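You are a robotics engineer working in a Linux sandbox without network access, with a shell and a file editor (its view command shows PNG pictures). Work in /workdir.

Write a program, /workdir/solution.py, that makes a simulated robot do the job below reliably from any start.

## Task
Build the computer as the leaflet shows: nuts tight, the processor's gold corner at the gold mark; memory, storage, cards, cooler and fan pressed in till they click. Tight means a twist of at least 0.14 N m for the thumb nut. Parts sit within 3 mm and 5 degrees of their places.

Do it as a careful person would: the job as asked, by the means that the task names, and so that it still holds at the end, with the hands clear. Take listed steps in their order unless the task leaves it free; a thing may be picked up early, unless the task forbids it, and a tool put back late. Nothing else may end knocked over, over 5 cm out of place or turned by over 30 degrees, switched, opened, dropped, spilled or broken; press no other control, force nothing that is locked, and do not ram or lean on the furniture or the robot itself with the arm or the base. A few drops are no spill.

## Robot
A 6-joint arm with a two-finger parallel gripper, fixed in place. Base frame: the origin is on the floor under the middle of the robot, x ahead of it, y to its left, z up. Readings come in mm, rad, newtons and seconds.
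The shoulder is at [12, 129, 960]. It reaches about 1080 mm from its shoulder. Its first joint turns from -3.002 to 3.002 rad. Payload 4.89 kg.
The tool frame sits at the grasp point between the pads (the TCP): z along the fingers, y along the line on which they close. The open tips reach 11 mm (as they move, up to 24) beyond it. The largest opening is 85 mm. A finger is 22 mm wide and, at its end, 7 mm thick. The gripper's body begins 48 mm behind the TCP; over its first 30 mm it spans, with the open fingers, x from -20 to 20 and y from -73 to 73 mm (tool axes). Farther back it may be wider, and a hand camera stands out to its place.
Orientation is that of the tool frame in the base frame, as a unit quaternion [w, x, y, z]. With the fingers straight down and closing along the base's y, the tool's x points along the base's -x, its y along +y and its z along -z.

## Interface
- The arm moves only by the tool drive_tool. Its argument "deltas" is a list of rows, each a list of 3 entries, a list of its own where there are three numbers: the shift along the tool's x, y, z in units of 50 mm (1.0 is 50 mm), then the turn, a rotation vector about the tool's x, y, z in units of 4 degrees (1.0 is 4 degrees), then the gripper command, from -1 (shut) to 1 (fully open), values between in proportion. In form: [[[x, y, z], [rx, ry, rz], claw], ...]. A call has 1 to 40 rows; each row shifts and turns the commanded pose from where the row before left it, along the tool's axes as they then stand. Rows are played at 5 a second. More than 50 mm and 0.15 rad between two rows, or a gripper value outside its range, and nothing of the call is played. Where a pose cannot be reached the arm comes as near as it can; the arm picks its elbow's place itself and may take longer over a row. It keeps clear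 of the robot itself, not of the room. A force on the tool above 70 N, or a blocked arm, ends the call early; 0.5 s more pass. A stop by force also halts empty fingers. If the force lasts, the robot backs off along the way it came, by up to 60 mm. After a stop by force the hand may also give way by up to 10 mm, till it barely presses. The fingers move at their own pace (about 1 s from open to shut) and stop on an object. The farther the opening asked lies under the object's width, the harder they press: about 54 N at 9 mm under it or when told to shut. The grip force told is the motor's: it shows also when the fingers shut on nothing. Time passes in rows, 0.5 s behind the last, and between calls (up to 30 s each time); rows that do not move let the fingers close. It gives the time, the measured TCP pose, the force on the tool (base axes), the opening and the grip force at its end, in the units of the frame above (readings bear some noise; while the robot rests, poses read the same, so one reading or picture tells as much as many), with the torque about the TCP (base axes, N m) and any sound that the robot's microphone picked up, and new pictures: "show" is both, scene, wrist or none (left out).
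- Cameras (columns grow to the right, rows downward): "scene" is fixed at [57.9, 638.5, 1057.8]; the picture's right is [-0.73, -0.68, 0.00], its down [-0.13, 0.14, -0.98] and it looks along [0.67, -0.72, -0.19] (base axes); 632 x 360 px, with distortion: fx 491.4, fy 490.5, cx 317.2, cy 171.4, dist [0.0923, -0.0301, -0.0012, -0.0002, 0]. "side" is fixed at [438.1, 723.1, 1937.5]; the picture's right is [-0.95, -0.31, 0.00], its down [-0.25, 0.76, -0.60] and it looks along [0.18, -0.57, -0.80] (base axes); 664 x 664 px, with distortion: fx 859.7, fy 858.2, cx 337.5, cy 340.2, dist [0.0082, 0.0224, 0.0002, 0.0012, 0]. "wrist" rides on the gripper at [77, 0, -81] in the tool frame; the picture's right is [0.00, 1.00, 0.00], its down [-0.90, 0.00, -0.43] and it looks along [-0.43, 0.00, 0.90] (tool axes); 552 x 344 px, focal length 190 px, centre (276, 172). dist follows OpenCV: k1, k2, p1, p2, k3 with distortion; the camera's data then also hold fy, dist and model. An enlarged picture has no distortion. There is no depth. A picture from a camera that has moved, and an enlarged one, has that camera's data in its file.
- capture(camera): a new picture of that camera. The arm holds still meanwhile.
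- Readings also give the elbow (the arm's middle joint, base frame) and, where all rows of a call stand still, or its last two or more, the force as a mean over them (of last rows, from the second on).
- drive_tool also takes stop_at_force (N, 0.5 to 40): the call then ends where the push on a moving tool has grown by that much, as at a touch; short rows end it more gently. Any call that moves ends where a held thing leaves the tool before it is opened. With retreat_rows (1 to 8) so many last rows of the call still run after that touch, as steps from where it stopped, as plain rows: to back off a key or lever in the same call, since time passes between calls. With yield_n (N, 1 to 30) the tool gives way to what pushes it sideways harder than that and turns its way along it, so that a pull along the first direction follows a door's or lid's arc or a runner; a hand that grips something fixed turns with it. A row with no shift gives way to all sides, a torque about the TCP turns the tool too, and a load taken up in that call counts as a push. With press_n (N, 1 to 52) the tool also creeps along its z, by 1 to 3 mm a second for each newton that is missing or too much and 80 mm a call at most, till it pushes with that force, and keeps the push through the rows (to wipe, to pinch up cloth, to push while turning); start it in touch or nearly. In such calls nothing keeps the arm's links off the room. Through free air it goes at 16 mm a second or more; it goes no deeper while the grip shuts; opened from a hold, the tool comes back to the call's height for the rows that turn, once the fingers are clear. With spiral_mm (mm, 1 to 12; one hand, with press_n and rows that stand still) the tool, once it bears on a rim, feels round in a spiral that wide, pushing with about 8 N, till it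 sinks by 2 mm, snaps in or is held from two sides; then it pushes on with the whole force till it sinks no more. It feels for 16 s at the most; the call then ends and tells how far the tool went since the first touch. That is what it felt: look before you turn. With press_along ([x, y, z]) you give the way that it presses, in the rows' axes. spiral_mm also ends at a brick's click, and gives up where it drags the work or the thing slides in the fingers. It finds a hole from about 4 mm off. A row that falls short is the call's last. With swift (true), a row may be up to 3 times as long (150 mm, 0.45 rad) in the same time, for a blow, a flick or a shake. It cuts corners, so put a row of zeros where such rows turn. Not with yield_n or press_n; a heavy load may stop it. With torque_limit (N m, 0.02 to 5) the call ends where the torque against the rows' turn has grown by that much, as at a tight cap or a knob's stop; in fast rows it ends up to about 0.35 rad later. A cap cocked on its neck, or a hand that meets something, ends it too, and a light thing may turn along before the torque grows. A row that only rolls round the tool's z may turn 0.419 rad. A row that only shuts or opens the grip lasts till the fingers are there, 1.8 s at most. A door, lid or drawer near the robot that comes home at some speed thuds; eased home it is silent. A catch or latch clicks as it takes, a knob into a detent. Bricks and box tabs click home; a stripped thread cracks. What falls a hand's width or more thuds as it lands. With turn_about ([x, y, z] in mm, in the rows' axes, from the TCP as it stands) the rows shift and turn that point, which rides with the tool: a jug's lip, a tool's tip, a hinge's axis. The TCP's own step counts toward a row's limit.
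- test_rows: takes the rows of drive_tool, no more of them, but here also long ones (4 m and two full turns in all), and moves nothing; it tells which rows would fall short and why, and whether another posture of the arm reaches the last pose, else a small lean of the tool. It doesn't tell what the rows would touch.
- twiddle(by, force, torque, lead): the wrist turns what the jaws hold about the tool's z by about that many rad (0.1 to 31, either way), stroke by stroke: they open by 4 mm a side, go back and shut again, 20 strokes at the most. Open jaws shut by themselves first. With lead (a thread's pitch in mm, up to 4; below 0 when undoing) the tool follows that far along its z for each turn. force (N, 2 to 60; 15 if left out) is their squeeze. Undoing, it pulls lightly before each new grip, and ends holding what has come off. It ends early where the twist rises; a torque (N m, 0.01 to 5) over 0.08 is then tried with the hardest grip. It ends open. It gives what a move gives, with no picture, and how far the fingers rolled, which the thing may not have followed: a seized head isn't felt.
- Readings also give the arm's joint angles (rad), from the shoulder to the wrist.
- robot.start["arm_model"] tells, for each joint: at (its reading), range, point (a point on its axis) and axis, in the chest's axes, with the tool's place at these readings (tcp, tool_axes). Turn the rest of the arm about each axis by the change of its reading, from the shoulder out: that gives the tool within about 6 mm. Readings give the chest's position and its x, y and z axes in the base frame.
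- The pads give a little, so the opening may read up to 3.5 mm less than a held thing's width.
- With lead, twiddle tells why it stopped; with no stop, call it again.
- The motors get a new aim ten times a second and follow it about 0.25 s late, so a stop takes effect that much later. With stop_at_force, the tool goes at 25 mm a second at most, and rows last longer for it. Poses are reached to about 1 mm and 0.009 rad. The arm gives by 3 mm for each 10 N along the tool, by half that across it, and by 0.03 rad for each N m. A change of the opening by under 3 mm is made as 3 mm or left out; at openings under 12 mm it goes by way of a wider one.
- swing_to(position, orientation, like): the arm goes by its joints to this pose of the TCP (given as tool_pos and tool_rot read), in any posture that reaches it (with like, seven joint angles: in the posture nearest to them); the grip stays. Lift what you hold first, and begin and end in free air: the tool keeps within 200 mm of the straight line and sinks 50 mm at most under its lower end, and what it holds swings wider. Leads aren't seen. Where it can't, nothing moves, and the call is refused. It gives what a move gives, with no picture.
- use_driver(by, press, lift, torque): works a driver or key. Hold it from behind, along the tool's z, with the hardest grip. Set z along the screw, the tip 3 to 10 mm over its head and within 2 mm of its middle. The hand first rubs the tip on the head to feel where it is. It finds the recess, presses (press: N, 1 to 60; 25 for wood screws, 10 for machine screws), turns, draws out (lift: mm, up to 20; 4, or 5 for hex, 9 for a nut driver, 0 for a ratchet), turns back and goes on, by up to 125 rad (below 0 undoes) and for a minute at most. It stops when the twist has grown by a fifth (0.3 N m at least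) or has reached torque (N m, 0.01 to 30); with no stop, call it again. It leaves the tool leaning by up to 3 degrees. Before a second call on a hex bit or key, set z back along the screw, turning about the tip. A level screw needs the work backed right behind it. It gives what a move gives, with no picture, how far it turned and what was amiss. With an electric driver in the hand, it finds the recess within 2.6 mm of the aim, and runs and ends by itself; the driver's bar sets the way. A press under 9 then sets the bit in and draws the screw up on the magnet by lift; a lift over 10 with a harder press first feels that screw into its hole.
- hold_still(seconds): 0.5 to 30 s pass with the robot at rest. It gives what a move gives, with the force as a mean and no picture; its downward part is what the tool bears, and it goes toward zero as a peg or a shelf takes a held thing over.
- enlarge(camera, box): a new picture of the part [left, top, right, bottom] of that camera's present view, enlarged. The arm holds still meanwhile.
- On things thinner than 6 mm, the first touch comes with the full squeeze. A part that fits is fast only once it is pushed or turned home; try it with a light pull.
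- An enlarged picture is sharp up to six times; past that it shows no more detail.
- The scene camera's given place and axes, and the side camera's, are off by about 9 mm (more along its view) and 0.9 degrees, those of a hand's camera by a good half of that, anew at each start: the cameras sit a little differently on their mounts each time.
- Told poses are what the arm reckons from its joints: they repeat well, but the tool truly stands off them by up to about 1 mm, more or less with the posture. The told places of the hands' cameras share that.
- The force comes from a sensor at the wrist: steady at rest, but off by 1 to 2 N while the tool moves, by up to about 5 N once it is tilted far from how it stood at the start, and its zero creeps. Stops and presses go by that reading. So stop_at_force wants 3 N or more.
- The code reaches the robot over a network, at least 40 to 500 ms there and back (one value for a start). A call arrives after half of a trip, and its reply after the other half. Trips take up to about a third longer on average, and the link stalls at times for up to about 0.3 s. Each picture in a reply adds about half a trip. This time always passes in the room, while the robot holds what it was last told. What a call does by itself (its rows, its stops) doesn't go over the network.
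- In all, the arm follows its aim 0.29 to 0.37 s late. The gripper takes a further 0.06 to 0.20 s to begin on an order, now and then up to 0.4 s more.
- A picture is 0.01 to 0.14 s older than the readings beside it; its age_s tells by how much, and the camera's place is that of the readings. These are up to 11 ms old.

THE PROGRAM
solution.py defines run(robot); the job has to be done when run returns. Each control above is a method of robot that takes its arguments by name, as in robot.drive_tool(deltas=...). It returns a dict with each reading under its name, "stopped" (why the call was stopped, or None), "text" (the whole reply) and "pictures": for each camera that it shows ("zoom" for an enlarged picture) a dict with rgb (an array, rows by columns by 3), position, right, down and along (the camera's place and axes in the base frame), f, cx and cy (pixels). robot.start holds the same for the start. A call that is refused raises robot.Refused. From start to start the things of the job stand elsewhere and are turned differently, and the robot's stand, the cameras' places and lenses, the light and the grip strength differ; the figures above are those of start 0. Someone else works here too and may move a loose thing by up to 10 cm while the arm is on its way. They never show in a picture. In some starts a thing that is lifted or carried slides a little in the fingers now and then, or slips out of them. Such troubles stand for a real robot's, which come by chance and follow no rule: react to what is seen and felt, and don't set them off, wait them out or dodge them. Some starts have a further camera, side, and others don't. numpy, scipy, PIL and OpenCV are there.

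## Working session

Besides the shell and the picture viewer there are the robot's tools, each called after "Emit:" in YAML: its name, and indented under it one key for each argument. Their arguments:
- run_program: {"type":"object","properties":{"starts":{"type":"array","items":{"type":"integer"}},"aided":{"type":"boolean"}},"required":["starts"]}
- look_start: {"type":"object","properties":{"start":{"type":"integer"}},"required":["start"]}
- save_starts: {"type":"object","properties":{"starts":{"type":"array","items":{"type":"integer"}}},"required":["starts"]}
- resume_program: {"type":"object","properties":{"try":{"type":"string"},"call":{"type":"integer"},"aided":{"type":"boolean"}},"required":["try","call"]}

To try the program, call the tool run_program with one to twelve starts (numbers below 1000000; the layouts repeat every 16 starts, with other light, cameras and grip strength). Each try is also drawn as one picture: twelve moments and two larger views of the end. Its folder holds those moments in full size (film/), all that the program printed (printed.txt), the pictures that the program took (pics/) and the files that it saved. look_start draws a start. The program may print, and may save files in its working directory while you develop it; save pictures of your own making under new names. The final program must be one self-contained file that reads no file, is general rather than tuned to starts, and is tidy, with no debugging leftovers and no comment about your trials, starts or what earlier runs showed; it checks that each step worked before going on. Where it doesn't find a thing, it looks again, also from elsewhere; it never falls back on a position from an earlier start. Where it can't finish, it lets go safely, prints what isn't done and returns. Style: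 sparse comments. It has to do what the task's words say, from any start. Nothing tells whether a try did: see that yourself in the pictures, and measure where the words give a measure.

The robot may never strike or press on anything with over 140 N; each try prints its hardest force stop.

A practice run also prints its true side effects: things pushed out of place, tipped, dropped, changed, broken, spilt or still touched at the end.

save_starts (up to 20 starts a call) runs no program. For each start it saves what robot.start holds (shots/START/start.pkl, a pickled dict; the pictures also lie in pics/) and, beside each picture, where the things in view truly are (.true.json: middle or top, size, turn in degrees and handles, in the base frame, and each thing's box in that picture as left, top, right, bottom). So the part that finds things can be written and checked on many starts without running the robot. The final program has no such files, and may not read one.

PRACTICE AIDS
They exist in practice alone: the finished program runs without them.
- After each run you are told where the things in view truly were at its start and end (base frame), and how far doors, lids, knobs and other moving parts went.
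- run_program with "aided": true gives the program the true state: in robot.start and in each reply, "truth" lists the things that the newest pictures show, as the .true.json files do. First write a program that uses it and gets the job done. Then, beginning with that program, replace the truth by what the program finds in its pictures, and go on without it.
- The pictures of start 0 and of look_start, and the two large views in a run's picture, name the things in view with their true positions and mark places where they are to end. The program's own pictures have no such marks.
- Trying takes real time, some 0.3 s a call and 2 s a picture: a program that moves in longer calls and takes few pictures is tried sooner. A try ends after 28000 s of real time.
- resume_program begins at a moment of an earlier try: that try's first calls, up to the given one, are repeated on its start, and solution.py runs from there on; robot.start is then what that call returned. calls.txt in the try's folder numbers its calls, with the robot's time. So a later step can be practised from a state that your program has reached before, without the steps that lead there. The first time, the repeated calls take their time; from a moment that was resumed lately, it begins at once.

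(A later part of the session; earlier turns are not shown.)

```bash
cd /workdir && cat src/g_hands.py
```

```text
# ---------------------------------------------------------------- moving and looking

EMPTY_WAYS = ((125, 0), (165, 0), (165, 70), (220, 40), (220, 140), (300, 220))
LADEN_WAYS = ((25, 0), (45, 0), (65, 0), (90, 0)) + EMPTY_WAYS


class Scout:
    """Moves the hand about the bench and keeps track of what stands where."""

    def __init__(self, robot):
        self.arm, self.bench = Arm(robot), Bench()
        self.held, self.grasp, self.hold, self.scene_known = None, None, None, False

    def load(self, T):
        return np.zeros((0, 6, 3)) if self.held is None else self.held.shape.boxes(T @ self.hold)

    def body(self, T):
        return np.r_[robot_boxes(T, self.arm.opening if self.held is None else self.grasp.width), self.load(T)]

    def cruise(self, A, B):
        """The way across. A held part keeps to a straight line, and with it over the desk."""
        if self.held is None:
            return sweep(A, B, 44)

        def place(T):
            return np.r_[apply(T @ self.hold, self.held.shape.middle)[:2], lowest(self.body(T))]

        path, a, b = sweep(A, B, 24), place(A), place(B)
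        return polyline(A, *[lifted(shift(*(a + (b - a) * k / len(path) - place(T))) @ T) for k, T in enumerate(path, 1)])

    def route(self, goal):
        """Up, across above what is in the way, and down to the goal."""
        start, obstacles, desk = self.arm.aim, self.bench.obstacles(self.held), self.bench.desk
        if gap(start, goal)[0] < 45 and gap(start, goal)[1] < 0.1 and goal[2, 3] > start[2, 3]:
            return between(start, goal)
        ways, step, dwell = (EMPTY_WAYS, 44, 1) if self.held is None else (LADEN_WAYS, 24, 2)
        first, last = (clearance(self.body(T), obstacles) for T in (start, goal))
        best, most, least = None, -np.inf, min(first, last, 4) - 2
        chosen = None, None, -99  # dev
        for height, pull in ways:
            try:
                tops = [lifted(T, max(0, desk + height - lowest(self.body(T)))) for T in (start, goal)]
                ends = [lifted(T, 0, pull) for T in tops]
                across = [ends[0]] * dwell + self.cruise(*ends) + [ends[1]] * dwell
            except Failed:
                continue
            path = polyline(start, tops[0], ends[0], step=step) + across + polyline(ends[1], tops[1], goal, step=step)
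            if self.held is None:
                worst = min(lowest(self.body(T)) for T in across) - desk - 105
            else:
                worst = min(clearance(self.load(T), obstacles) for T in across) - 14
            if worst - height / 100 > most and followable(path):
                rooms = np.array([clearance(self.body(T), obstacles) for T in path])
                wanted = [min(20, first + gap(T, start)[0] / 12, last + gap(T, goal)[0] / 12) - 3 for T in path]
                worst = min(worst, *(rooms - wanted))
                if worst - height / 100 > most and (worst > -7 or rooms.min() > least):
                    best, most = path, worst - height / 100
                    chosen = height, pull, round(worst, 1)  # dev
                if worst >= 0:
                    break
        say('route', *chosen)  # dev
        if best is None:
            raise Failed('found no free way')
        return best

    def travel(self, goal):
        self.arm.glide(self.route(goal))

    def vantage(self, T):
        """The pose, moved toward the middle of the bench as far as the arm needs to stand free."""
        obstacles, inward = self.bench.obstacles(), apply(self.bench.tray.T, (50, -120, 330)) - T[:3, 3]
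        for share in np.linspace(0, 1, 11):
            free = lifted(shift(*inward * share) @ T)
            if clearance(self.body(free), obstacles) > 15:
                break
        return free

    def find_tray(self):
        bench, arm = self.bench, self.arm
        for way in np.radians((-10, -45, 25, -80, 60)):
            self.travel(turn(Z, way) @ shift(480, 0, 1150) @ hand(0, 25 * DEG))
            overview = arm.look()
            fit = bench.find(bench.tray, [arm.look(2, (u, 135)) for u in (150, 276, 402)])
            if fit is not None and fit.quality() > 0.5:
                bench.tray.T = fit.T
                return overview
        raise Failed('found no tray')

    def round_tray(self):
        """Views of the tray from several sides, which give the camera's true place on the hand."""
        middle, views = apply(self.bench.tray.T, (50, -10, 0)), []
        for spin, lean in ((140, 20), (70, 20), (0, 0), (-90, 20)):
            rotation = turn(Z, bearing(middle)) @ turn(Y, -lean * DEG) @ hand(spin * DEG)
            self.travel(lifted(shift(*middle) @ rotation @ shift(z=-190)))
            views.append(self.arm.look(1.3, (276, 172)))
        return views

    def scan(self):
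        """Pictures of the whole desk."""
        tray, views = self.bench.tray.T, []
        stations = [lifted(shift(*apply(tray, (x, -150, 320))) @ hand(yaw_of(tray) + 90 * DEG, 3 * DEG))
                    for x in (-350, -100, 150, 400)]
        if gap(self.arm.aim, stations[-1])[0] < gap(self.arm.aim, stations[0])[0]:
            stations.reverse()
        for station in stations:
            self.travel(station)
            views += [self.arm.look(2.1, (276, v)) for v in (82, 180)]
        return views

    def place_scene_camera(self):
        """Finds the fixed camera's true place from its view of the work."""
        bench, scene = self.bench, self.arm.scene
        work = bench.board if bench.board.fixed else bench.tray
        view = self.arm.watch(work.shape.corners(work.T), 50)
        scene.balance([view])
        self.scene_known |= register(view, work.shape, work.T, work.middle, 35, bench.others(work))
        scene.mount = view.mount

    def survey(self):
        bench, arm = self.bench, self.arm
        overview = self.find_tray()
        bench.find_leaflet([overview])
        close, views = self.round_tray(), self.scan()
        arm.wrist.balance(views)
        fit = Fit(bench.tray.shape, bench.tray.T, close + views, (20, 20, 5, 0.002, 0.002, 0.05))
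        calibrate(fit, arm.wrist.mount)
        say('tray', as_six(fit.T), 'support', fit.support, 'mount', as_six(arm.wrist.mount))  # dev
        if fit.support < 0.6:
            raise Failed('could not measure the tray')
        bench.tray.T = fit.T
        bench.find_leaflet([overview] + views)
        bench.find_rack(views)
        bench.find_loose(views)
        self.place_scene_camera()

    def look_at(self, part, T, margin=10.0):
        return self.arm.look_at(part.shape.corners(T), margin)

    def circle(self, point, radius, distance=190.0, spins=(100, 0, -100)):
        """Pictures of what lies within radius of the point, from several sides."""
        self.arm.opening, views = FULL_OPEN, []
        for spin in spins:
            rotation = hand(bearing(point) + spin * DEG)
            self.travel(self.vantage(shift(*point) @ rotation @ shift(25, 0, -distance)))
            views.append(self.arm.look_at(np.array([point]), radius))
        return views

    def confirm(self, part, views, span):
        """Refits a part about where it is thought to be; False if it isn't there."""
        level = inv(pose(rotation=part.T[:3, :3]))
        turning = 0.05 if part.fold or part.last is not None else 1e-6
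        leaning = (0.02, 0.02) if part.last is not None else (1e-6, 1e-6)
        fit = Fit(part.shape, part.T, views, (span, span, 1, *leaning, turning), self.bench.others(part), level)
        fit.search((span, span, 0, 0, 0, turning if part.fold else 0), span / 5).refine()
        say('confirm', part.name, as_six(inv(part.T @ level) @ fit.T @ level), 'sup %.2f q %.2f' % (fit.support, fit.quality()), fit.seen)  # dev
        there = fit.quality() > 0.5 or (fit.support > 0.7 and fit.seen > min(100, 0.15 * len(part.shape.points)))
        if there:
            self.bench.settle(part, fit.T, views)
        return there

    def follow(self, thing, riders, views):
        """Moves the riders along if the views show that the thing has been pushed."""
        others = self.bench.others(thing)
        still = Fit(thing.shape, thing.T, views, (1, 1, 1e-3, 1e-6, 1e-6, 0.004), others).refine()
        moved = Fit(thing.shape, thing.T, views, PLANAR, others).search((15, 15, 0, 0, 0, 0.06), 2).refine((1.5, 1, 0.5))
        best = moved if moved.evidence(still) > still.evidence(moved) + 0.2 else still
        distance = np.abs(thing.shape.corners(best.T) - thing.shape.corners(thing.T)).max()
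        say('follow', thing.name, as_six(inv(thing.T) @ best.T), 'sup %.2f %.2f' % (still.support, moved.support), best.seen)  # dev
        if best.seen > 0.25 * len(thing.shape.points) and best.support > 0.55 and distance > 1.2:
            change = best.T @ inv(thing.T)
            for rider in riders:
                rider.T = change @ rider.T

    def review(self, views):
        """Checks the things that these views show, and looks in them for the loose parts that are gone."""
        bench = self.bench
        built = [part for part in bench.parts.values() if part.fixed and part not in (bench.rack, bench.parts['pad'])]
        self.follow(bench.board if bench.board.fixed else bench.tray, built, views)
        if bench.rack.T is None:
            bench.find_rack(views)
        else:
            self.follow(bench.rack, [bench.rack] + [part for part in bench.loose() if part.racked], views)
        for part in bench.loose():
            if part.T is not None:
                shown = max(len(view.outline(part.shape, part.T, bench.others(part))[0]) for view in views)
                if shown > 0.3 * len(part.shape.points) and not self.confirm(part, views, 4):
                    part.forget()
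        bench.find_loose(views)

    def look_around(self, point):
        self.review(self.circle(np.r_[point[:2], self.bench.desk], 170, 230, (0,)))

    def look_for(self, part, places=()):
        """Searches for a missing part, near where it was last and then all over the desk. It may be in one of the places."""
        bench = self.bench
        middle = None if part.last is None else np.r_[apply(part.last, part.shape.middle)[:2], bench.desk + 15]
        if middle is not None:
            views = self.circle(middle, 80 + part.radius)
            log('fallen', self, part, views)  # dev
            fit = bench.locate(part, views, bench.seeds(part, views, middle, 90), places)
            if fit is not None and self.examine(part, fit.T, places):
                return self.review(views)
        views = self.scan()
        self.review(views)
        if part.T is None:
            fit = bench.locate(part, views, bench.seeds(part, views, middle, 220), places)
            if fit is not None:
                self.examine(part, fit.T, places)

    def examine(self, part, T, places=()):
        """Takes a close look at how a part lies that is roughly at T; False if it isn't there."""
        middle = apply(T, part.shape.middle)
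        views = self.circle(middle, part.radius + 15, 150)
        log('fallen', self, part, views)  # dev
        fit = self.bench.locate(part, views, [(middle, 6)], [T, *places])
        if fit is not None:
            self.bench.settle(part, fit.T, views)
            part.last = part.T
        return fit is not None


# ---------------------------------------------------------------- taking and putting down

class Handler(Scout):
    """Takes, carries and puts down parts."""

    def come_near(self, stance):
        """Brings the open hand in line with the grip, as far back from it as there is room for."""
        self.arm.opening, obstacles = stance.opening, self.bench.obstacles()
        for back in (95, 70, 50, 40):
            ready = stance.tool() @ shift(z=-back)
            if followable([raised(ready, 10), ready]) and clearance(self.body(ready), obstacles) > 8:
                break
        self.travel(ready)

    def advance(self, tool):
        return self.arm.line(tool, step=5, rest=1, stop_at_force=5)

    def approach(self, part, stance):
        """Comes up to the grip with a look from afar and one from near by; False if the part has gone."""
        part.T = stance.T
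        self.come_near(stance)
        for back, span in ((30, 5), (6 * stance.grip.feels, 2)):
            if not self.confirm(part, [self.look_at(part, part.T)], span) or gap(stance.T, part.T)[1] > 0.5:
                return False
            stance.T = part.T
            if not self.advance(stance.tool() @ shift(z=-back)):
                return False
        return not stance.grip.feels or self.touch_down(part, stance)

    def touch_down(self, part, stance):
        """Rests the fingertips on what lies under the part, which tells its true height."""
        arm, tool = self.arm, stance.tool()
        sink = TIP_ROOM + 0.3 - tool[2, 2] * (tip_reach(stance.grip.width) - tip_reach(stance.opening))
        touched = not arm.line(raised(tool, 1), raised(tool, -sink - 3), step=2, rest=1, stop_at_force=3)
        early = arm.at[2, 3] - tool[2, 3] + sink
        say('touch_down', touched, round(early, 1))  # dev
        if touched and abs(early) < 2.5:
            part.T = stance.T = raised(part.T, early)
        return early < 2.5

    def squeeze(self, part, stance):
        return 0

    def close_on(self, part, stance):
        """Shuts the jaws on the part; False if they don't find it there."""
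        arm, grip = self.arm, stance.grip
        arm.grip(self.squeeze(part, stance))
        if not max(1, grip.width - 4) < arm.width < stance.width + 4:
            arm.grip(stance.opening)
            return False
        self.held, self.grasp, self.hold = part, grip, grip.between_pads(inv(arm.at) @ stance.tool() @ inv(grip.T))
        arm.settled, arm.least_width = 0, max(0.7, 0.6 * grip.width - 3)
        return True

    def draw_out(self, part, stance, idle):
        """Lifts the held part from its slot in the rack, giving way to the side wherever it binds there."""
        arm, T = self.arm, stance.T
        foot, top = apply(T, (0, 0, 4)), arm.aim[2, 3] + RACK_SLOTS[part.name][4] + 3
        for attempt in range(8):
            couple = arm.moment(foot, idle) @ T[:3, 0]
            say('DRAW couple %.2f' % couple, (arm.force - idle[0]) @ T[:3, :3], arm.moment(foot, idle) @ T[:3, :3], 'rise %.1f' % (arm.at[2, 3] - top), 'w %.1f/%.1f' % (arm.width, stance.width))  # dev
            aside = np.clip(-1500 * GIVE * couple / (stance.grip.point[2] - 4), -2, 2)
            if abs(couple) > 0.15 and attempt < 6:
                arm.line(shift(*aside * T[:3, 1]) @ arm.aim, rest=1)
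            elif arm.line(raised(arm.aim, top - arm.aim[2, 3]), step=1.5 if stance.lean else 4, rest=2, stop_at_force=12):
                if arm.force[2] - idle[0][2] > -8:
                    say('DRAWN w %.1f' % arm.width)  # dev
                    if arm.opening:
                        arm.grip(0)
                    if arm.width < stance.grip.width + 1:
                        return
                top = arm.aim[2, 3] + 2
        arm.line(raised(arm.aim, stance.tool()[2, 3] - arm.aim[2, 3]), step=2, rest=1, stop_at_force=30)
        self.let_go(stance.opening - stance.grip.width)
        part.T = T
        raise Failed('it is stuck in the rack')

    def take(self, part, stance):
        """Grips the part and lifts it free; False if it wasn't as expected."""
        arm = self.arm
        near, idle = self.approach(part, stance), (arm.force, arm.torque)
        if not (near and self.close_on(part, stance)):
            self.retreat()
            self.look_around(part.middle)
            return False
        if part.racked:
            self.draw_out(part, stance, idle)
        part.racked, obstacles = False, self.bench.obstacles(part)
        heights = [h for h in (20, 30, 45) if clearance(self.load(raised(arm.at, h)), obstacles) > 2]
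        if not arm.line(lifted(arm.aim, min(heights, default=20)), step=10, rest=2):
            raise Failed('it could not be lifted')
        return True

    def retreat(self):
        self.arm.move(lifted(self.arm.aim @ shift(z=-40)))

    def let_go(self, gape):
        arm = self.arm
        self.held.T = arm.at @ self.hold
        self.held, arm.settled, arm.least_width = None, 0, 0
        arm.grip(self.grasp.width + gape)

    def note_loss(self):
        part, self.held, self.arm.least_width = self.held, None, 0
        part.T = self.arm.at @ self.hold
        part.forget()

    def refit_held(self, views, doubt=False):
        """Measures how the part sits in the jaws: as before, unless it has clearly slid or there is doubt."""
        part, frame = self.held, self.grasp.T @ self.grasp.pads
        others = [(shape, inv(views[0].tool) @ T) for shape, T in self.bench.others(part)]
        views = [view.from_tool() for view in views]
        fit = best = Fit(part.shape, self.hold, views, (0.5, 0.5, 0.4, 0.005, 0.008, 0.005), others, frame).refine()
        for spans, grain in (((9, 0, 10, 0, 0.2, 0), 1.3), ((20, 0, 20, 0, 0.6, 0), 2.5)):
            slid = Fit(part.shape, self.hold, views, (5, 0.5, 5, 0.005, 0.1, 0.005), others, frame)
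            slid.T = fit.T
            slid.search(spans, grain).search((3, 0, 3, 0, 0.06, 0), 1).refine((1.5, 1, 0.5, 0.3))
            best = slid if slid.evidence(best) - best.evidence(slid) > 0.25 else best
            if best.support > 0.55:
                break
        hold = self.grasp.between_pads(best.T)
        change = as_six(inv(self.hold @ frame) @ hold @ frame)
        clear = np.max(np.abs(change[::2]) / (2, 4 if self.grasp.feels else 2, 0.025)) > (0.4 if doubt else 1)
        say('held', part.name, *[(as_six(inv(inv(self.grasp.T) @ frame) @ f.T @ frame) * (1, 1, 1, 1e3, 1e3, 1e3)).round(1) for f in (fit, slid)], 'sup %.2f %.2f gain %.2f' % (fit.support, slid.support, slid.evidence(fit) - fit.evidence(slid)), [len(h) for h in fit.hits], 'SLID' * int(clear))  # dev
        log('held', self, views)  # dev
        if clear:
            self.hold = hold
        part.T = self.arm.at @ self.hold
        log('truth', self)  # dev

    def bringing(self, goal, rise=0.0):
        """The tool's pose that holds the part that far above the goal, as straight as the arm's reach allows."""
        for share in np.linspace(0, 1, 5):
            tool = goal @ inv(pose(self.hold[:3, 3], blend(self.hold, inv(self.grasp.T), share)[:3, :3]))
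            if followable([raised(tool, rise + 3), tool]):
                break
        return raised(tool, rise)

    def set_down(self, goal):
        """Lowers the held part till it stands, and lets it go."""
        arm, part = self.arm, self.held
        self.travel(lifted(self.bringing(goal, 22)))
        self.refit_held([self.look_at(part, arm.at @ self.hold)])
        self.advance(lifted(self.bringing(goal, 18)))
        arm.line(self.bringing(goal, -12), step=4, rest=1, stop_at_force=4)
        self.let_go(self.grasp.gape)
        part.T = flat(*part.T[:2, 3], goal[2, 3], yaw_of(part.T @ inv(goal))) @ pose(rotation=goal[:3, :3])
        self.retreat()

    def put_away(self):
        """Puts the held part down in the nearest place that its grip allows, or else on what lies below."""
        arm, part = self.arm, self.held
        part.T, obstacles = arm.at @ self.hold, self.bench.obstacles(part)
        for _, _, T in self.bench.stops(part):
            stance = Place(part, T, obstacles).stance(self.grasp)
            if stance.cost < np.inf:
                return self.set_down(stance.T)
        arm.line(raised(arm.aim, self.bench.desk - lowest(self.body(arm.aim))), step=5, rest=1, stop_at_force=4)
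        self.let_go(self.grasp.gape)
        part.forget()
        self.retreat()

    def clear_way(self, part, goal, cost):
        """Moves a loose neighbour aside if that makes the part much easier to take; False if there is none."""
        bench = self.bench
        for other in bench.loose():
            if other is part or other.T is None or other.racked or np.linalg.norm(other.middle - part.middle) > 190:
                continue
            if plan(part, goal, bench.obstacles(part, other), lambda: bench.stops(part))[0] < cost - STOP_COST:
                obstacles, leg = bench.obstacles(other), (np.inf, None, None)
                here = Place(other, other.T, obstacles)
                for extra, _, T in bench.stops(other, part.middle):
                    if extra < leg[0]:
                        place = Place(other, T, obstacles, onward=extra)
                        leg = min(leg, best_leg(here, place, leg[0], here), key=lambda leg: leg[0])
                if leg[1] is not None:
                    if self.take(other, leg[1]):
                        self.set_down(leg[2].T)
                    return True
        return False

    def fetch(self, part, T, rise, choices):
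        """Takes the part, by way of stops if need be; returns which of its like poses at T to aim for."""
        bench = self.bench
        for _ in range(8):
            for missing in bench.loose():
                if missing.T is None:
                    self.look_for(missing, [T] * (missing is part))
            if part.T is None:
                raise Failed('it was not found')
            goal = Place(part, T, bench.obstacles(part), rise, choices)
            cost, start, end, direct = plan(part, goal, goal.obstacles, lambda: bench.stops(part))
            if cost > GOOD_ENOUGH + STOP_COST and self.clear_way(part, goal, cost):
                continue
            if start is None:
                raise Failed('found no way to grip it')
            if self.take(part, start):
                checkpoint(self, 'taken ' + part.name)  # dev
                if direct:
                    return end.T
                self.set_down(end.T)
        raise Failed('it could not be gripped')
```

```bash
cd /workdir && cat src/h_job.py src/z_dev.py
```

```text
# ---------------------------------------------------------------- the job

PRESSES = (20, 35, 52, 52)
TRIES = 6
OFFSETS = (0, 0, 1.5, -1.5, 0, 3, -3)
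NUT_TORQUE, NUT_RUN, NUT_TRAVEL, TURNING_HEIGHT = 0.22, 39.0, 65.0, 5.5


class Thread:
    """A nut on its stud. Its axis is learnt from where the shut jaws find it."""

    def __init__(self, point, grip, first, last):
        self.point, self.grip, self.first, self.last = point + TURNING_HEIGHT * Z, grip, first, last
        self.weight, self.misses, self.twists, self.turned = 0.3 * np.eye(2), [1.0] * 3, [0.0] * 6, 0.0

    def yaw(self, tool):
        return self.first + 0.25 - (self.first + 0.25 - yaw_of(tool @ inv(self.grip.T))) % (2 * np.pi)

    def tool(self, yaw):
        return flat(*self.point, yaw) @ self.grip.T

    def arc(self, tool, end):
        yaw, step = self.yaw(tool), 0.4 if self.grip.T[2, 2] < -0.999 else 0.13
        path = [self.tool(a) for a in np.linspace(yaw, end, 2 + int(abs(end - yaw) / step))]
        return path[1:] if gap(tool, path[0])[0] < 0.3 and step < 0.2 else between(tool, path[0]) + path[1:]

    def note(self, tool):
        across = unit(tool[:2, 1])
        miss = (apply(tool @ inv(self.grip.T), self.grip.point) - self.point)[:2] @ across
        self.weight = 0.7 * self.weight + 0.09 * np.eye(2) + np.outer(across, across)
        self.point[:2] += np.linalg.solve(self.weight, across * miss)
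        self.misses.append(abs(miss))

    @property
    def tight(self):
        return np.mean(self.twists[-2:]) >= NUT_TORQUE or np.mean(self.twists[-6:]) >= 0.8 * NUT_TORQUE


class Builder(Handler):
    """Puts the parts in their seats. Due is the number of catches that should hold."""

    def __init__(self, robot):
        super().__init__(robot)
        self.seats, self.done, self.due = make_seats(), [], 0

    def goal(self, seat):
        return self.bench.parts[seat.base].T @ seat.T

    def height(self, goal):
        """How far the held part is above its goal."""
        return (self.arm.at @ self.hold)[2, 3] - goal[2, 3]

    def sight(self, seat, part, goal, T):
        """Views of a part at T and of its seat at the goal, and the goal as they show it."""
        arm, base = self.arm, self.bench.parts[seat.base]
        others, frame = self.bench.others(base, part) + [(part.shape, T)], inv(base.T) @ shift(*goal[:3, 3])
        frame[:3, :3] = np.eye(3)
        points = np.r_[part.shape.corners(goal), part.shape.corners(T)]
        views = [arm.look_at(points, 22)]
        fit = Fit(base.shape, base.T, views[:1], (1, 1, 0.7, 0.002, 0.002, 0.004), others, frame)
        if base is not self.bench.tray:
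            fit.search((1.5, 1.5, 0, 0, 0, 0), 0.75)
        fit.refine()
        say('base', base.name, (as_six(inv(base.T @ frame) @ fit.T @ frame) * (1, 1, 1, 1e3, 1e3, 1e3)).round(1), 'sup %.2f' % fit.support, fit.seen)  # dev
        if self.scene_known:
            far = arm.watch(points, 30)
            views += [far] * register(far, base.shape, fit.T, goal[:3, 3], 2, others)
        return views, fit.T @ seat.T @ inv(self.goal(seat)) @ goal

    def line_up(self, seat, goal, doubt):
        """Brings the held part just above its guides, and returns the goal as seen from there."""
        arm, part = self.arm, self.held
        aside, rise, seen = shift(*seat.aside * self.goal(seat)[:3, 0]), seat.depth + 16, goal
        self.travel(lifted(aside @ self.bringing(goal, rise)))
        for _ in range(3):
            before = aside @ self.bringing(seen, rise)
            views, seen = self.sight(seat, part, goal, arm.at @ self.hold)
            self.refit_held(views, doubt)
            distance, angle = gap(before, aside @ self.bringing(seen, rise))
            if distance < 2.5 and angle < 0.025:
                break
            arm.move(lifted(aside @ self.bringing(seen, rise)))
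        if seat.aside:
            self.advance(aside @ self.bringing(seen, seat.depth + 6))
        if self.advance(self.bringing(seen, seat.depth + 5)):
            arm.move(arm.aim)
        return seen

    def sink(self, goal, force, idle):
        """Presses the held part down with that force till it clicks or goes no deeper."""
        arm = self.arm
        for _ in range(6):
            before = self.height(goal)
            arm.press(force, idle)
            resting = before - self.height(goal) < 1.5 and arm.force[2] - idle[2] > 0.6 * force
            if resting or self.height(goal) < -3 or arm.caught > self.due:
                break

    def drive_in(self, seat, goal, idle):
        """Presses harder and harder: a part that clicks till it does, if the grip is over its middle; others till they
        are inside."""
        central = seat.clicks and np.hypot(*self.grasp.point[:2]) < 20
        for force in PRESSES if seat.clicks else PRESSES[:seat.tab]:
            inside = self.height(goal) < seat.inside
            on_mouth = seat.tab and self.height(goal) < seat.depth + 3
            if self.arm.caught > self.due or not (central if inside else on_mouth):
                break
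            self.sink(goal, force, idle)

    def insert(self, seat, goal):
        """Lowers the held part into its guides, feeling for them if it meets their rim, and presses it home."""
        arm = self.arm
        for attempt, offset in enumerate(OFFSETS if seat.tab else (0,) * 4):
            seen = self.line_up(seat, goal, attempt > 0)
            idle = arm.force.copy()
            arm.line(self.bringing(seen @ shift(offset), -4), step=4, rest=1, stop_at_force=5)
            say('TOUCH', seat.name, 'height %.1f' % self.height(seen))  # dev
            if self.height(seen) > seat.inside and (attempt or not seat.tab):
                arm.push(idle[2] + 11, 8, spiral_mm=3)
            self.drive_in(seat, seen, idle)
            arm.ease(idle)
            say('RESULT', seat.name, 'caught', arm.caught - self.due, 'height %.1f' % self.height(seen))  # dev
            if arm.caught > self.due or self.height(seen) < seat.inside:
                return seen
            arm.move(raised(arm.aim, seat.depth + 7 - self.height(seen)), step=8)
        raise Failed('it would not go in')

    def press_on(self, part):
        """Presses on the top of a part in its seat with the shut fingertips; True if it clicks."""
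        arm, caught = self.arm, self.arm.caught
        place = Place(part, raised(part.T, 2), self.bench.obstacles(part), 30, FINGER_PRESSES[part.kind])
        stance = min(map(place.stance, place.choices), key=lambda stance: stance.cost + stance.grip.cost)
        say('PRESS_ON', part.name, stance.grip.label, stance.cost)  # dev
        if stance.cost < np.inf:
            arm.opening = 0
            self.travel(raised(stance.tool(), 28))
            idle = arm.force.copy()
            self.advance(raised(stance.tool(), -6))
            for force in PRESSES:
                if arm.caught <= caught:
                    arm.press(force, idle)
            arm.ease(idle)
            arm.move(raised(stance.tool(), 28))
        return arm.caught > caught

    def reach_for(self, stance):
        """Brings the open jaws round a part that is in its seat."""
        self.come_near(stance)
        if not self.advance(stance.tool()):
            raise Failed('something is in the way')

    def secure(self):
        """Presses the clicked parts home again, the latest first, as long as one has been heard to come loose."""
        for seat in reversed(self.done):
            if seat.clicks and self.arm.caught < self.due:
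                self.press_on(self.bench.parts[seat.name])
        if self.arm.caught < self.due:
            raise Failed('a catch has come loose')

    def seating(self, part):
        return [grip for grip in usable(part) if grip.seats]

    def stroke(self, part, goal):
        """The grip that can turn the nut farthest about its stud, and the yaws where that turn begins and ends."""
        obstacles, best = self.bench.obstacles(part), (0.5, None, 0, 0)
        for grip in self.seating(part):
            first, last_roll = None, 0
            for yaw in bearing(goal[:3, 3]) + np.arange(3.2, -3.3, -0.2):
                tool = raised(flat(*goal[:3, 3], yaw), TURNING_HEIGHT) @ grip.T
                if strain(tool, grip.width, grip.opening, 20, obstacles) > 4:
                    first = None
                    continue
                roll = posture(tool)[0][5]
                first, last_roll = yaw if first is None or abs(roll - last_roll) > 1 else first, roll
                if first - yaw > best[0]:
                    best = first - yaw, grip, first, yaw
            if best[0] > 2.5:
                break
        say('STROKE', round(best[0], 1), best[1] and best[1].label)  # dev
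        if best[1] is None:
            raise Failed('there is no room to turn it')
        return best[1:]

    def run_down(self, thread, idle):
        """One long stroke with a light grip; True if the nut begins to resist."""
        arm = self.arm
        guard = {} if thread.grip.T[2, 2] < -0.999 else {'stop_at_force': 8}
        for _ in range(6):
            yaw = thread.yaw(arm.aim)
            end = max(thread.last, yaw - (1.6 if max(thread.misses[-3:]) > 0.5 else 7))
            whole = arm.play(thread.arc(arm.aim, end), torque_limit=0.25, **guard)
            thread.note(arm.at)
            thread.turned += yaw - thread.yaw(arm.at)
            twist = arm.moment(thread.point, idle)[2]
            say('twist %.2f turned %.1f miss %.1f' % (twist, thread.turned, thread.misses[-1]))  # dev
            if (whole and end == thread.last) or (not whole and twist > 0.09):
                break
        return twist > 0.09 or thread.turned > NUT_RUN

    def snug_up(self, thread, idle):
        """Short turns with the hardest grip; False if the nut turns out to be still free."""
        arm = self.arm
        for k, yaw in enumerate(np.arange(thread.first - 0.12, max(thread.last, thread.first - 2), -0.12)):
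            arm.play([thread.tool(yaw)])
            thread.turned += 0.12
            thread.twists.append(arm.moment(thread.point, idle)[2])
            say('snug %.2f' % thread.twists[-1])  # dev
            if thread.tight or (k > 0 and max(thread.twists[-2:]) < 0.08):
                break
        return max(thread.twists[-2:]) >= 0.08

    def tighten(self, part, thread):
        """Screws the nut down, stroke by stroke, till it is tight."""
        arm, grip, snug, doubts = self.arm, thread.grip, False, 2
        if np.linalg.norm(apply(arm.at, grip.pads[:3, 3]) - thread.point) > 25:
            self.reach_for(Stance(grip, flat(*thread.point, thread.first)))
        for stroke in range(100):
            arm.opening = grip.opening
            arm.glide([arm.aim] + thread.arc(arm.aim, thread.first))
            idle = arm.force, arm.torque
            arm.grip(0 if snug else grip.width - 3)
            if arm.width < grip.width - 2.5:
                part.fixed = False
                part.forget()
                raise Failed('it is not on its stud')
            thread.note(arm.at)
            thread.point[2] -= 1.0 * (stroke == 0)
            snug = self.snug_up(thread, idle) if snug else self.run_down(thread, idle)
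            thread.point[2] += 1.0 * (stroke == 0)
            if thread.tight and thread.turned < 0.75 * NUT_RUN and doubts:
                thread.point[2] += 1.5
                thread.twists, snug, doubts = [0.0] * 6, False, doubts - 1
            if thread.tight or thread.turned > NUT_TRAVEL:
                break
        say('NUT turned %.1f' % thread.turned, np.round(thread.twists[-4:], 2), (thread.point - part.T[:3, 3]).round(1))  # dev
        arm.grip(grip.opening)
        if not thread.tight:
            raise Failed('it would not get tight')

    def inspect(self, seat, part):
        """Looks at the part in its seat. If it is seen to lie otherwise, it counts as loose again."""
        goal = part.T
        views, seen = self.sight(seat, part, goal, goal)
        level = inv(pose(rotation=seen[:3, :3]))
        fit = Fit(part.shape, seen, views, (1, 1, 3, 0.03, 0.03, 0.02), self.bench.others(part), level)
        fit.search((1, 1, 5, 0, 0, 0), 1).refine()
        distance, angle = gap(seen, fit.T)
        say('INSPECT', part.name, (as_six(inv(seen @ level) @ fit.T @ level) * (1, 1, 1, 1e3, 1e3, 1e3)).round(1), 'sup %.2f q %.2f' % (fit.support, fit.quality()), [len(h) for h in fit.hits])  # dev
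        if fit.support > 0.5 and distance < 2.2 and angle < 0.06:
            if part is self.bench.board:
                part.T = flat(*fit.T[:3, 3], yaw_of(fit.T))
        elif not seat.clicks and part.kind != 'nut' and self.examine(part, goal):
            off = min(np.max(np.divide(gap(goal @ S, part.T), (3, 0.08 if part.fold else 0.3))) for S in part.alike)
            say('EXAMINED', part.name, round(off, 2))  # dev
            if off > 1:
                part.fixed = False
                raise Failed('it is not in its seat')
            part.T = goal

    def choose(self, part, goal):
        """Makes the nearest of the like loose parts the one for this seat."""
        like = [other for other in self.bench.loose() if other.kind == part.kind and other.T is not None]
        if not part.fold and part in like:
            nearest = min(like, key=lambda other: gap(other.T, goal)[0])
            part.T, part.last, nearest.T, nearest.last = nearest.T, nearest.last, part.T, part.last

    def install(self, seat):
        part, goal = self.bench.parts[seat.name], self.goal(seat)
        stroke = self.stroke(part, goal) if part.kind == 'nut' else None
        if not part.fixed:
            self.choose(part, goal)
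            like = self.fetch(part, goal, seat.depth + 16, stroke[:1] if stroke else self.seating(part))
            like = self.goal(seat) @ inv(goal) @ (flat(*goal[:3, 3], stroke[1]) if stroke else like)
            seen = self.insert(seat, like)
            self.let_go(min(5, self.grasp.gape))
            found, part.T, part.fixed = part.T, like, True
            if stroke:
                part.T = pose(np.r_[found[:2, 3], seen[2, 3]])
        if stroke:
            thread = Thread(part.T[:3, 3], *stroke)
            self.tighten(part, thread)
            part.T = self.goal(seat)
        self.retreat()
        if seat.clicks and self.arm.caught <= self.due and not self.press_on(part):
            part.T = part.last = part.T @ turn(Y, np.pi * (part.kind == 'fan'))
            part.fixed = False
            raise Failed('it would not click')
        self.due = max(self.due, self.arm.caught)
        self.inspect(seat, part)
        if part is self.bench.board or not self.scene_known:
            self.place_scene_camera()
        if stroke and np.linalg.norm((thread.point - part.T[:3, 3])[:2]) > 2:
            self.look_around(self.bench.board.middle)

    def regroup(self, seat):
        """Gets the hand empty and free after a mishap, and looks at how things stand."""
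        arm, part = self.arm, self.bench.parts[seat.name]
        if seat.clicks and arm.caught > self.due:
            if self.held is not None:
                self.let_go(5)
            part.T, part.fixed = self.goal(seat), True
        if self.held is not None:
            self.put_away()
        else:
            if arm.width > max(1, arm.opening + 1):
                arm.grip(arm.width + 5)
            arm.move(lifted(arm.aim @ shift(z=-30), 20))
        if part.T is not None:
            self.look_around(self.goal(seat)[:3, 3])

    def complete(self, seat):
        """Does one step of the leaflet, and sets about it anew after a mishap."""
        for attempt in range(TRIES):
            try:
                if attempt:
                    self.regroup(seat)
                if seat not in self.done:
                    self.install(seat)
                    self.done.append(seat)
                self.secure()
                checkpoint(self, 'done ' + seat.name)  # dev
                return
            except Failed as error:
                say('MISHAP', seat.name, repr(error))  # dev
                reason = error
                if isinstance(error, Lost):
                    self.note_loss()
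                checkpoint(self, 'mishap ' + seat.name)  # dev
        raise Failed(f'{seat.name}: {reason}')

    def withdraw(self):
        """Puts down what is held and takes the hand clear of the work."""
        try:
            if self.held is not None:
                self.put_away()
        except Failed:
            if self.held is not None:
                self.arm.least_width = 0
                self.arm.line(raised(self.arm.aim, -150), step=5, stop_at_force=4)
                self.let_go(6)
        self.arm.line(lifted(self.arm.aim @ shift(z=-30), 120))


def run(robot):
    builder = Builder(robot)
    try:
        builder.survey()
        for seat in builder.seats:
            builder.complete(seat)
    except Failed as error:
        print('Stopped:', error)
    left = [seat.name for seat in builder.seats if seat not in builder.done]
    print('Not done: ' + ', '.join(left) if left else 'All parts are in place.')
    try:
        builder.withdraw()
    except Failed as error:
        print('The hand could not be withdrawn:', error)


import pickle, time, base64, zlib
_TRUTH=[]; _L=open('log.txt','w'); _N=[0]; _T0=time.time(); _CALLS=[0]; LENSES={}
np.set_printoptions(precision=2,suppress=True,linewidth=200)
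def say(*a):
    print(*a,file=_L); _L.flush()
def world(b):
    a=b.arm
    return dict(calls=_CALLS[0],arm={k:getattr(a,k) for k in('aim','at','opening','settled','least_width','caught')},cams={c.name:dict(c.__dict__) for c in (a.wrist,a.scene)},
           parts={n:(p.T,p.fixed,p.last,p.racked) for n,p in b.bench.parts.items()},leaflet=b.bench.scenery[0][1] if b.bench.scenery else None,
           held=b.held and b.held.name,hold=b.hold,grasp=b.grasp and b.grasp.__dict__,scene_known=b.scene_known,due=b.due,done=[s.name for s in b.done])
def log(kind,*a):
    if kind=='play':
        arm,part,opt=a; e=arm.at[:3,3]-part[-1][:3,3]; r=part[-1][:3,:3]@as_six(inv(part[-1])@arm.at)[3:]
        extra=[l for l in arm.text.split('\n') if l.split(':')[0] not in('time','tool_pos','tool_rot','ft_force','mean force','wrist_torque','width','grip_force','joint angles','elbow','chest position','chest axes','stops so far',"joints allow a turn about the tool's z of")]
        opt={k:round(v,2) for k,v in opt.items() if k!='press_along'}
        say('  #%d %s n%d at %s e %s %s F %s M %s w %.1f g %.0f %s %s'%(_CALLS[0],arm.text.split('\n')[0][6:],len(part)-1,arm.at[:3,3].round(1),e.round(1),(r*1000).round().astype(int),arm.force.round(1),arm.torque,arm.width,arm.grip_force,opt or '',' | '.join(extra).replace("the force on the tool changed by as much as was asked; the commanded pose now lies on the row's line, as far along as the tool got",'touch')))
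    elif kind=='look':
        arm,v=a[:2]; v.n=_CALLS[0]
        if _TRUTH: pickle.dump(_TRUTH[0],open('t%03d.pkl'%v.n,'wb'))
        ok,buf=cv2.imencode('.png',v.rgb)
        pickle.dump(dict(png=buf,f=v.f,centre=v.centre,told=v.told,tool=v.tool,width=arm.width,mount=v.mount.copy(),white=v.white.copy(),far=len(a)>2),open('v%03d.pkl'%v.n,'wb'))
        say('  view',v.n,'f %.0f'%v.f,'far'*(len(a)>2))
    elif kind in('held','fallen'):
        b=a[0]; d=world(b); d['views']=[(v.n,v.mount.copy()) for v in a[-1]]; d['part']=b.held.name if kind=='held' else a[1].name
        pickle.dump(d,open('%s%03d.pkl'%(kind[0],_CALLS[0]),'wb'))
    elif kind=='truth':
        b=a[0]; part=b.held
        if not _TRUTH: return
        c=part.shape.corners(np.eye(4)); mid=(c.min(0)+c.max(0))/2; est=apply(part.T,mid)
        things=[t for t in _TRUTH[0] if 'centre' in t and t['name']=={'nut':'thumb nut'}.get(part.kind,part.kind)]
        if things:
            t=min(things,key=lambda t:np.linalg.norm(t['centre']-est)); R=b.arm.at[:3,:3]
            say('TRUE',part.name,'vs nominal',((t['centre']-apply(b.arm.at@inv(b.grasp.T),mid))@R).round(1),'vs hold',((t['centre']-est)@R).round(1),'tilt',t['tilt'])
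    else: say(kind,*a)
class Counting:
    def __init__(self,robot): self._r=robot
    def __getattr__(self,k):
        v=getattr(self._r,k)
        if k in('start','Refused'): return v
        def call(**kw):
            _CALLS[0]+=1
            r=v(**kw)
            if r.get('truth'): _TRUTH[:]=[r['truth']]
            return r
        return call
def checkpoint(b,name):
    pickle.dump(world(b),open('cp%03d.pkl'%_CALLS[0],'wb')); say('== checkpoint',_CALLS[0],name,'cpu %.0f'%time.process_time())
def unpack(blob):
    d=pickle.loads(zlib.decompress(base64.b64decode(blob)))
    for n,c in d['cams'].items():
        T=c['told']; LENSES[n]=dict(rgb=np.zeros((int(c['size'][1]),int(c['size'][0]),3)),f=c['f'],cx=c['centre'][0],cy=c['centre'][1],dist=c['distortion'],position=T[:3,3],right=T[:3,0],down=T[:3,1],along=T[:3,2])
    return d
def restore(b,d):
    _CALLS[0]=d['calls']
    for k,v in d['arm'].items(): setattr(b.arm,k,v)
    for c in (b.arm.wrist,b.arm.scene): c.__dict__.update(d['cams'][c.name])
    for n,v in d['parts'].items(): p=b.bench.parts[n]; p.T,p.fixed,p.last,p.racked=v
    if d['leaflet'] is not None: b.bench.scenery=[(leaflet_shape(),d['leaflet'])]
    b.scene_known,b.due,b.done=d['scene_known'],d['due'],[s for s in b.seats if s.name in d['done']]
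    if d['held']:
        b.held,b.hold=b.bench.parts[d['held']],d['hold']; b.grasp=min(GRIPS[b.held.kind],key=lambda g:np.abs(g.T-d['grasp']['T']).sum())
```

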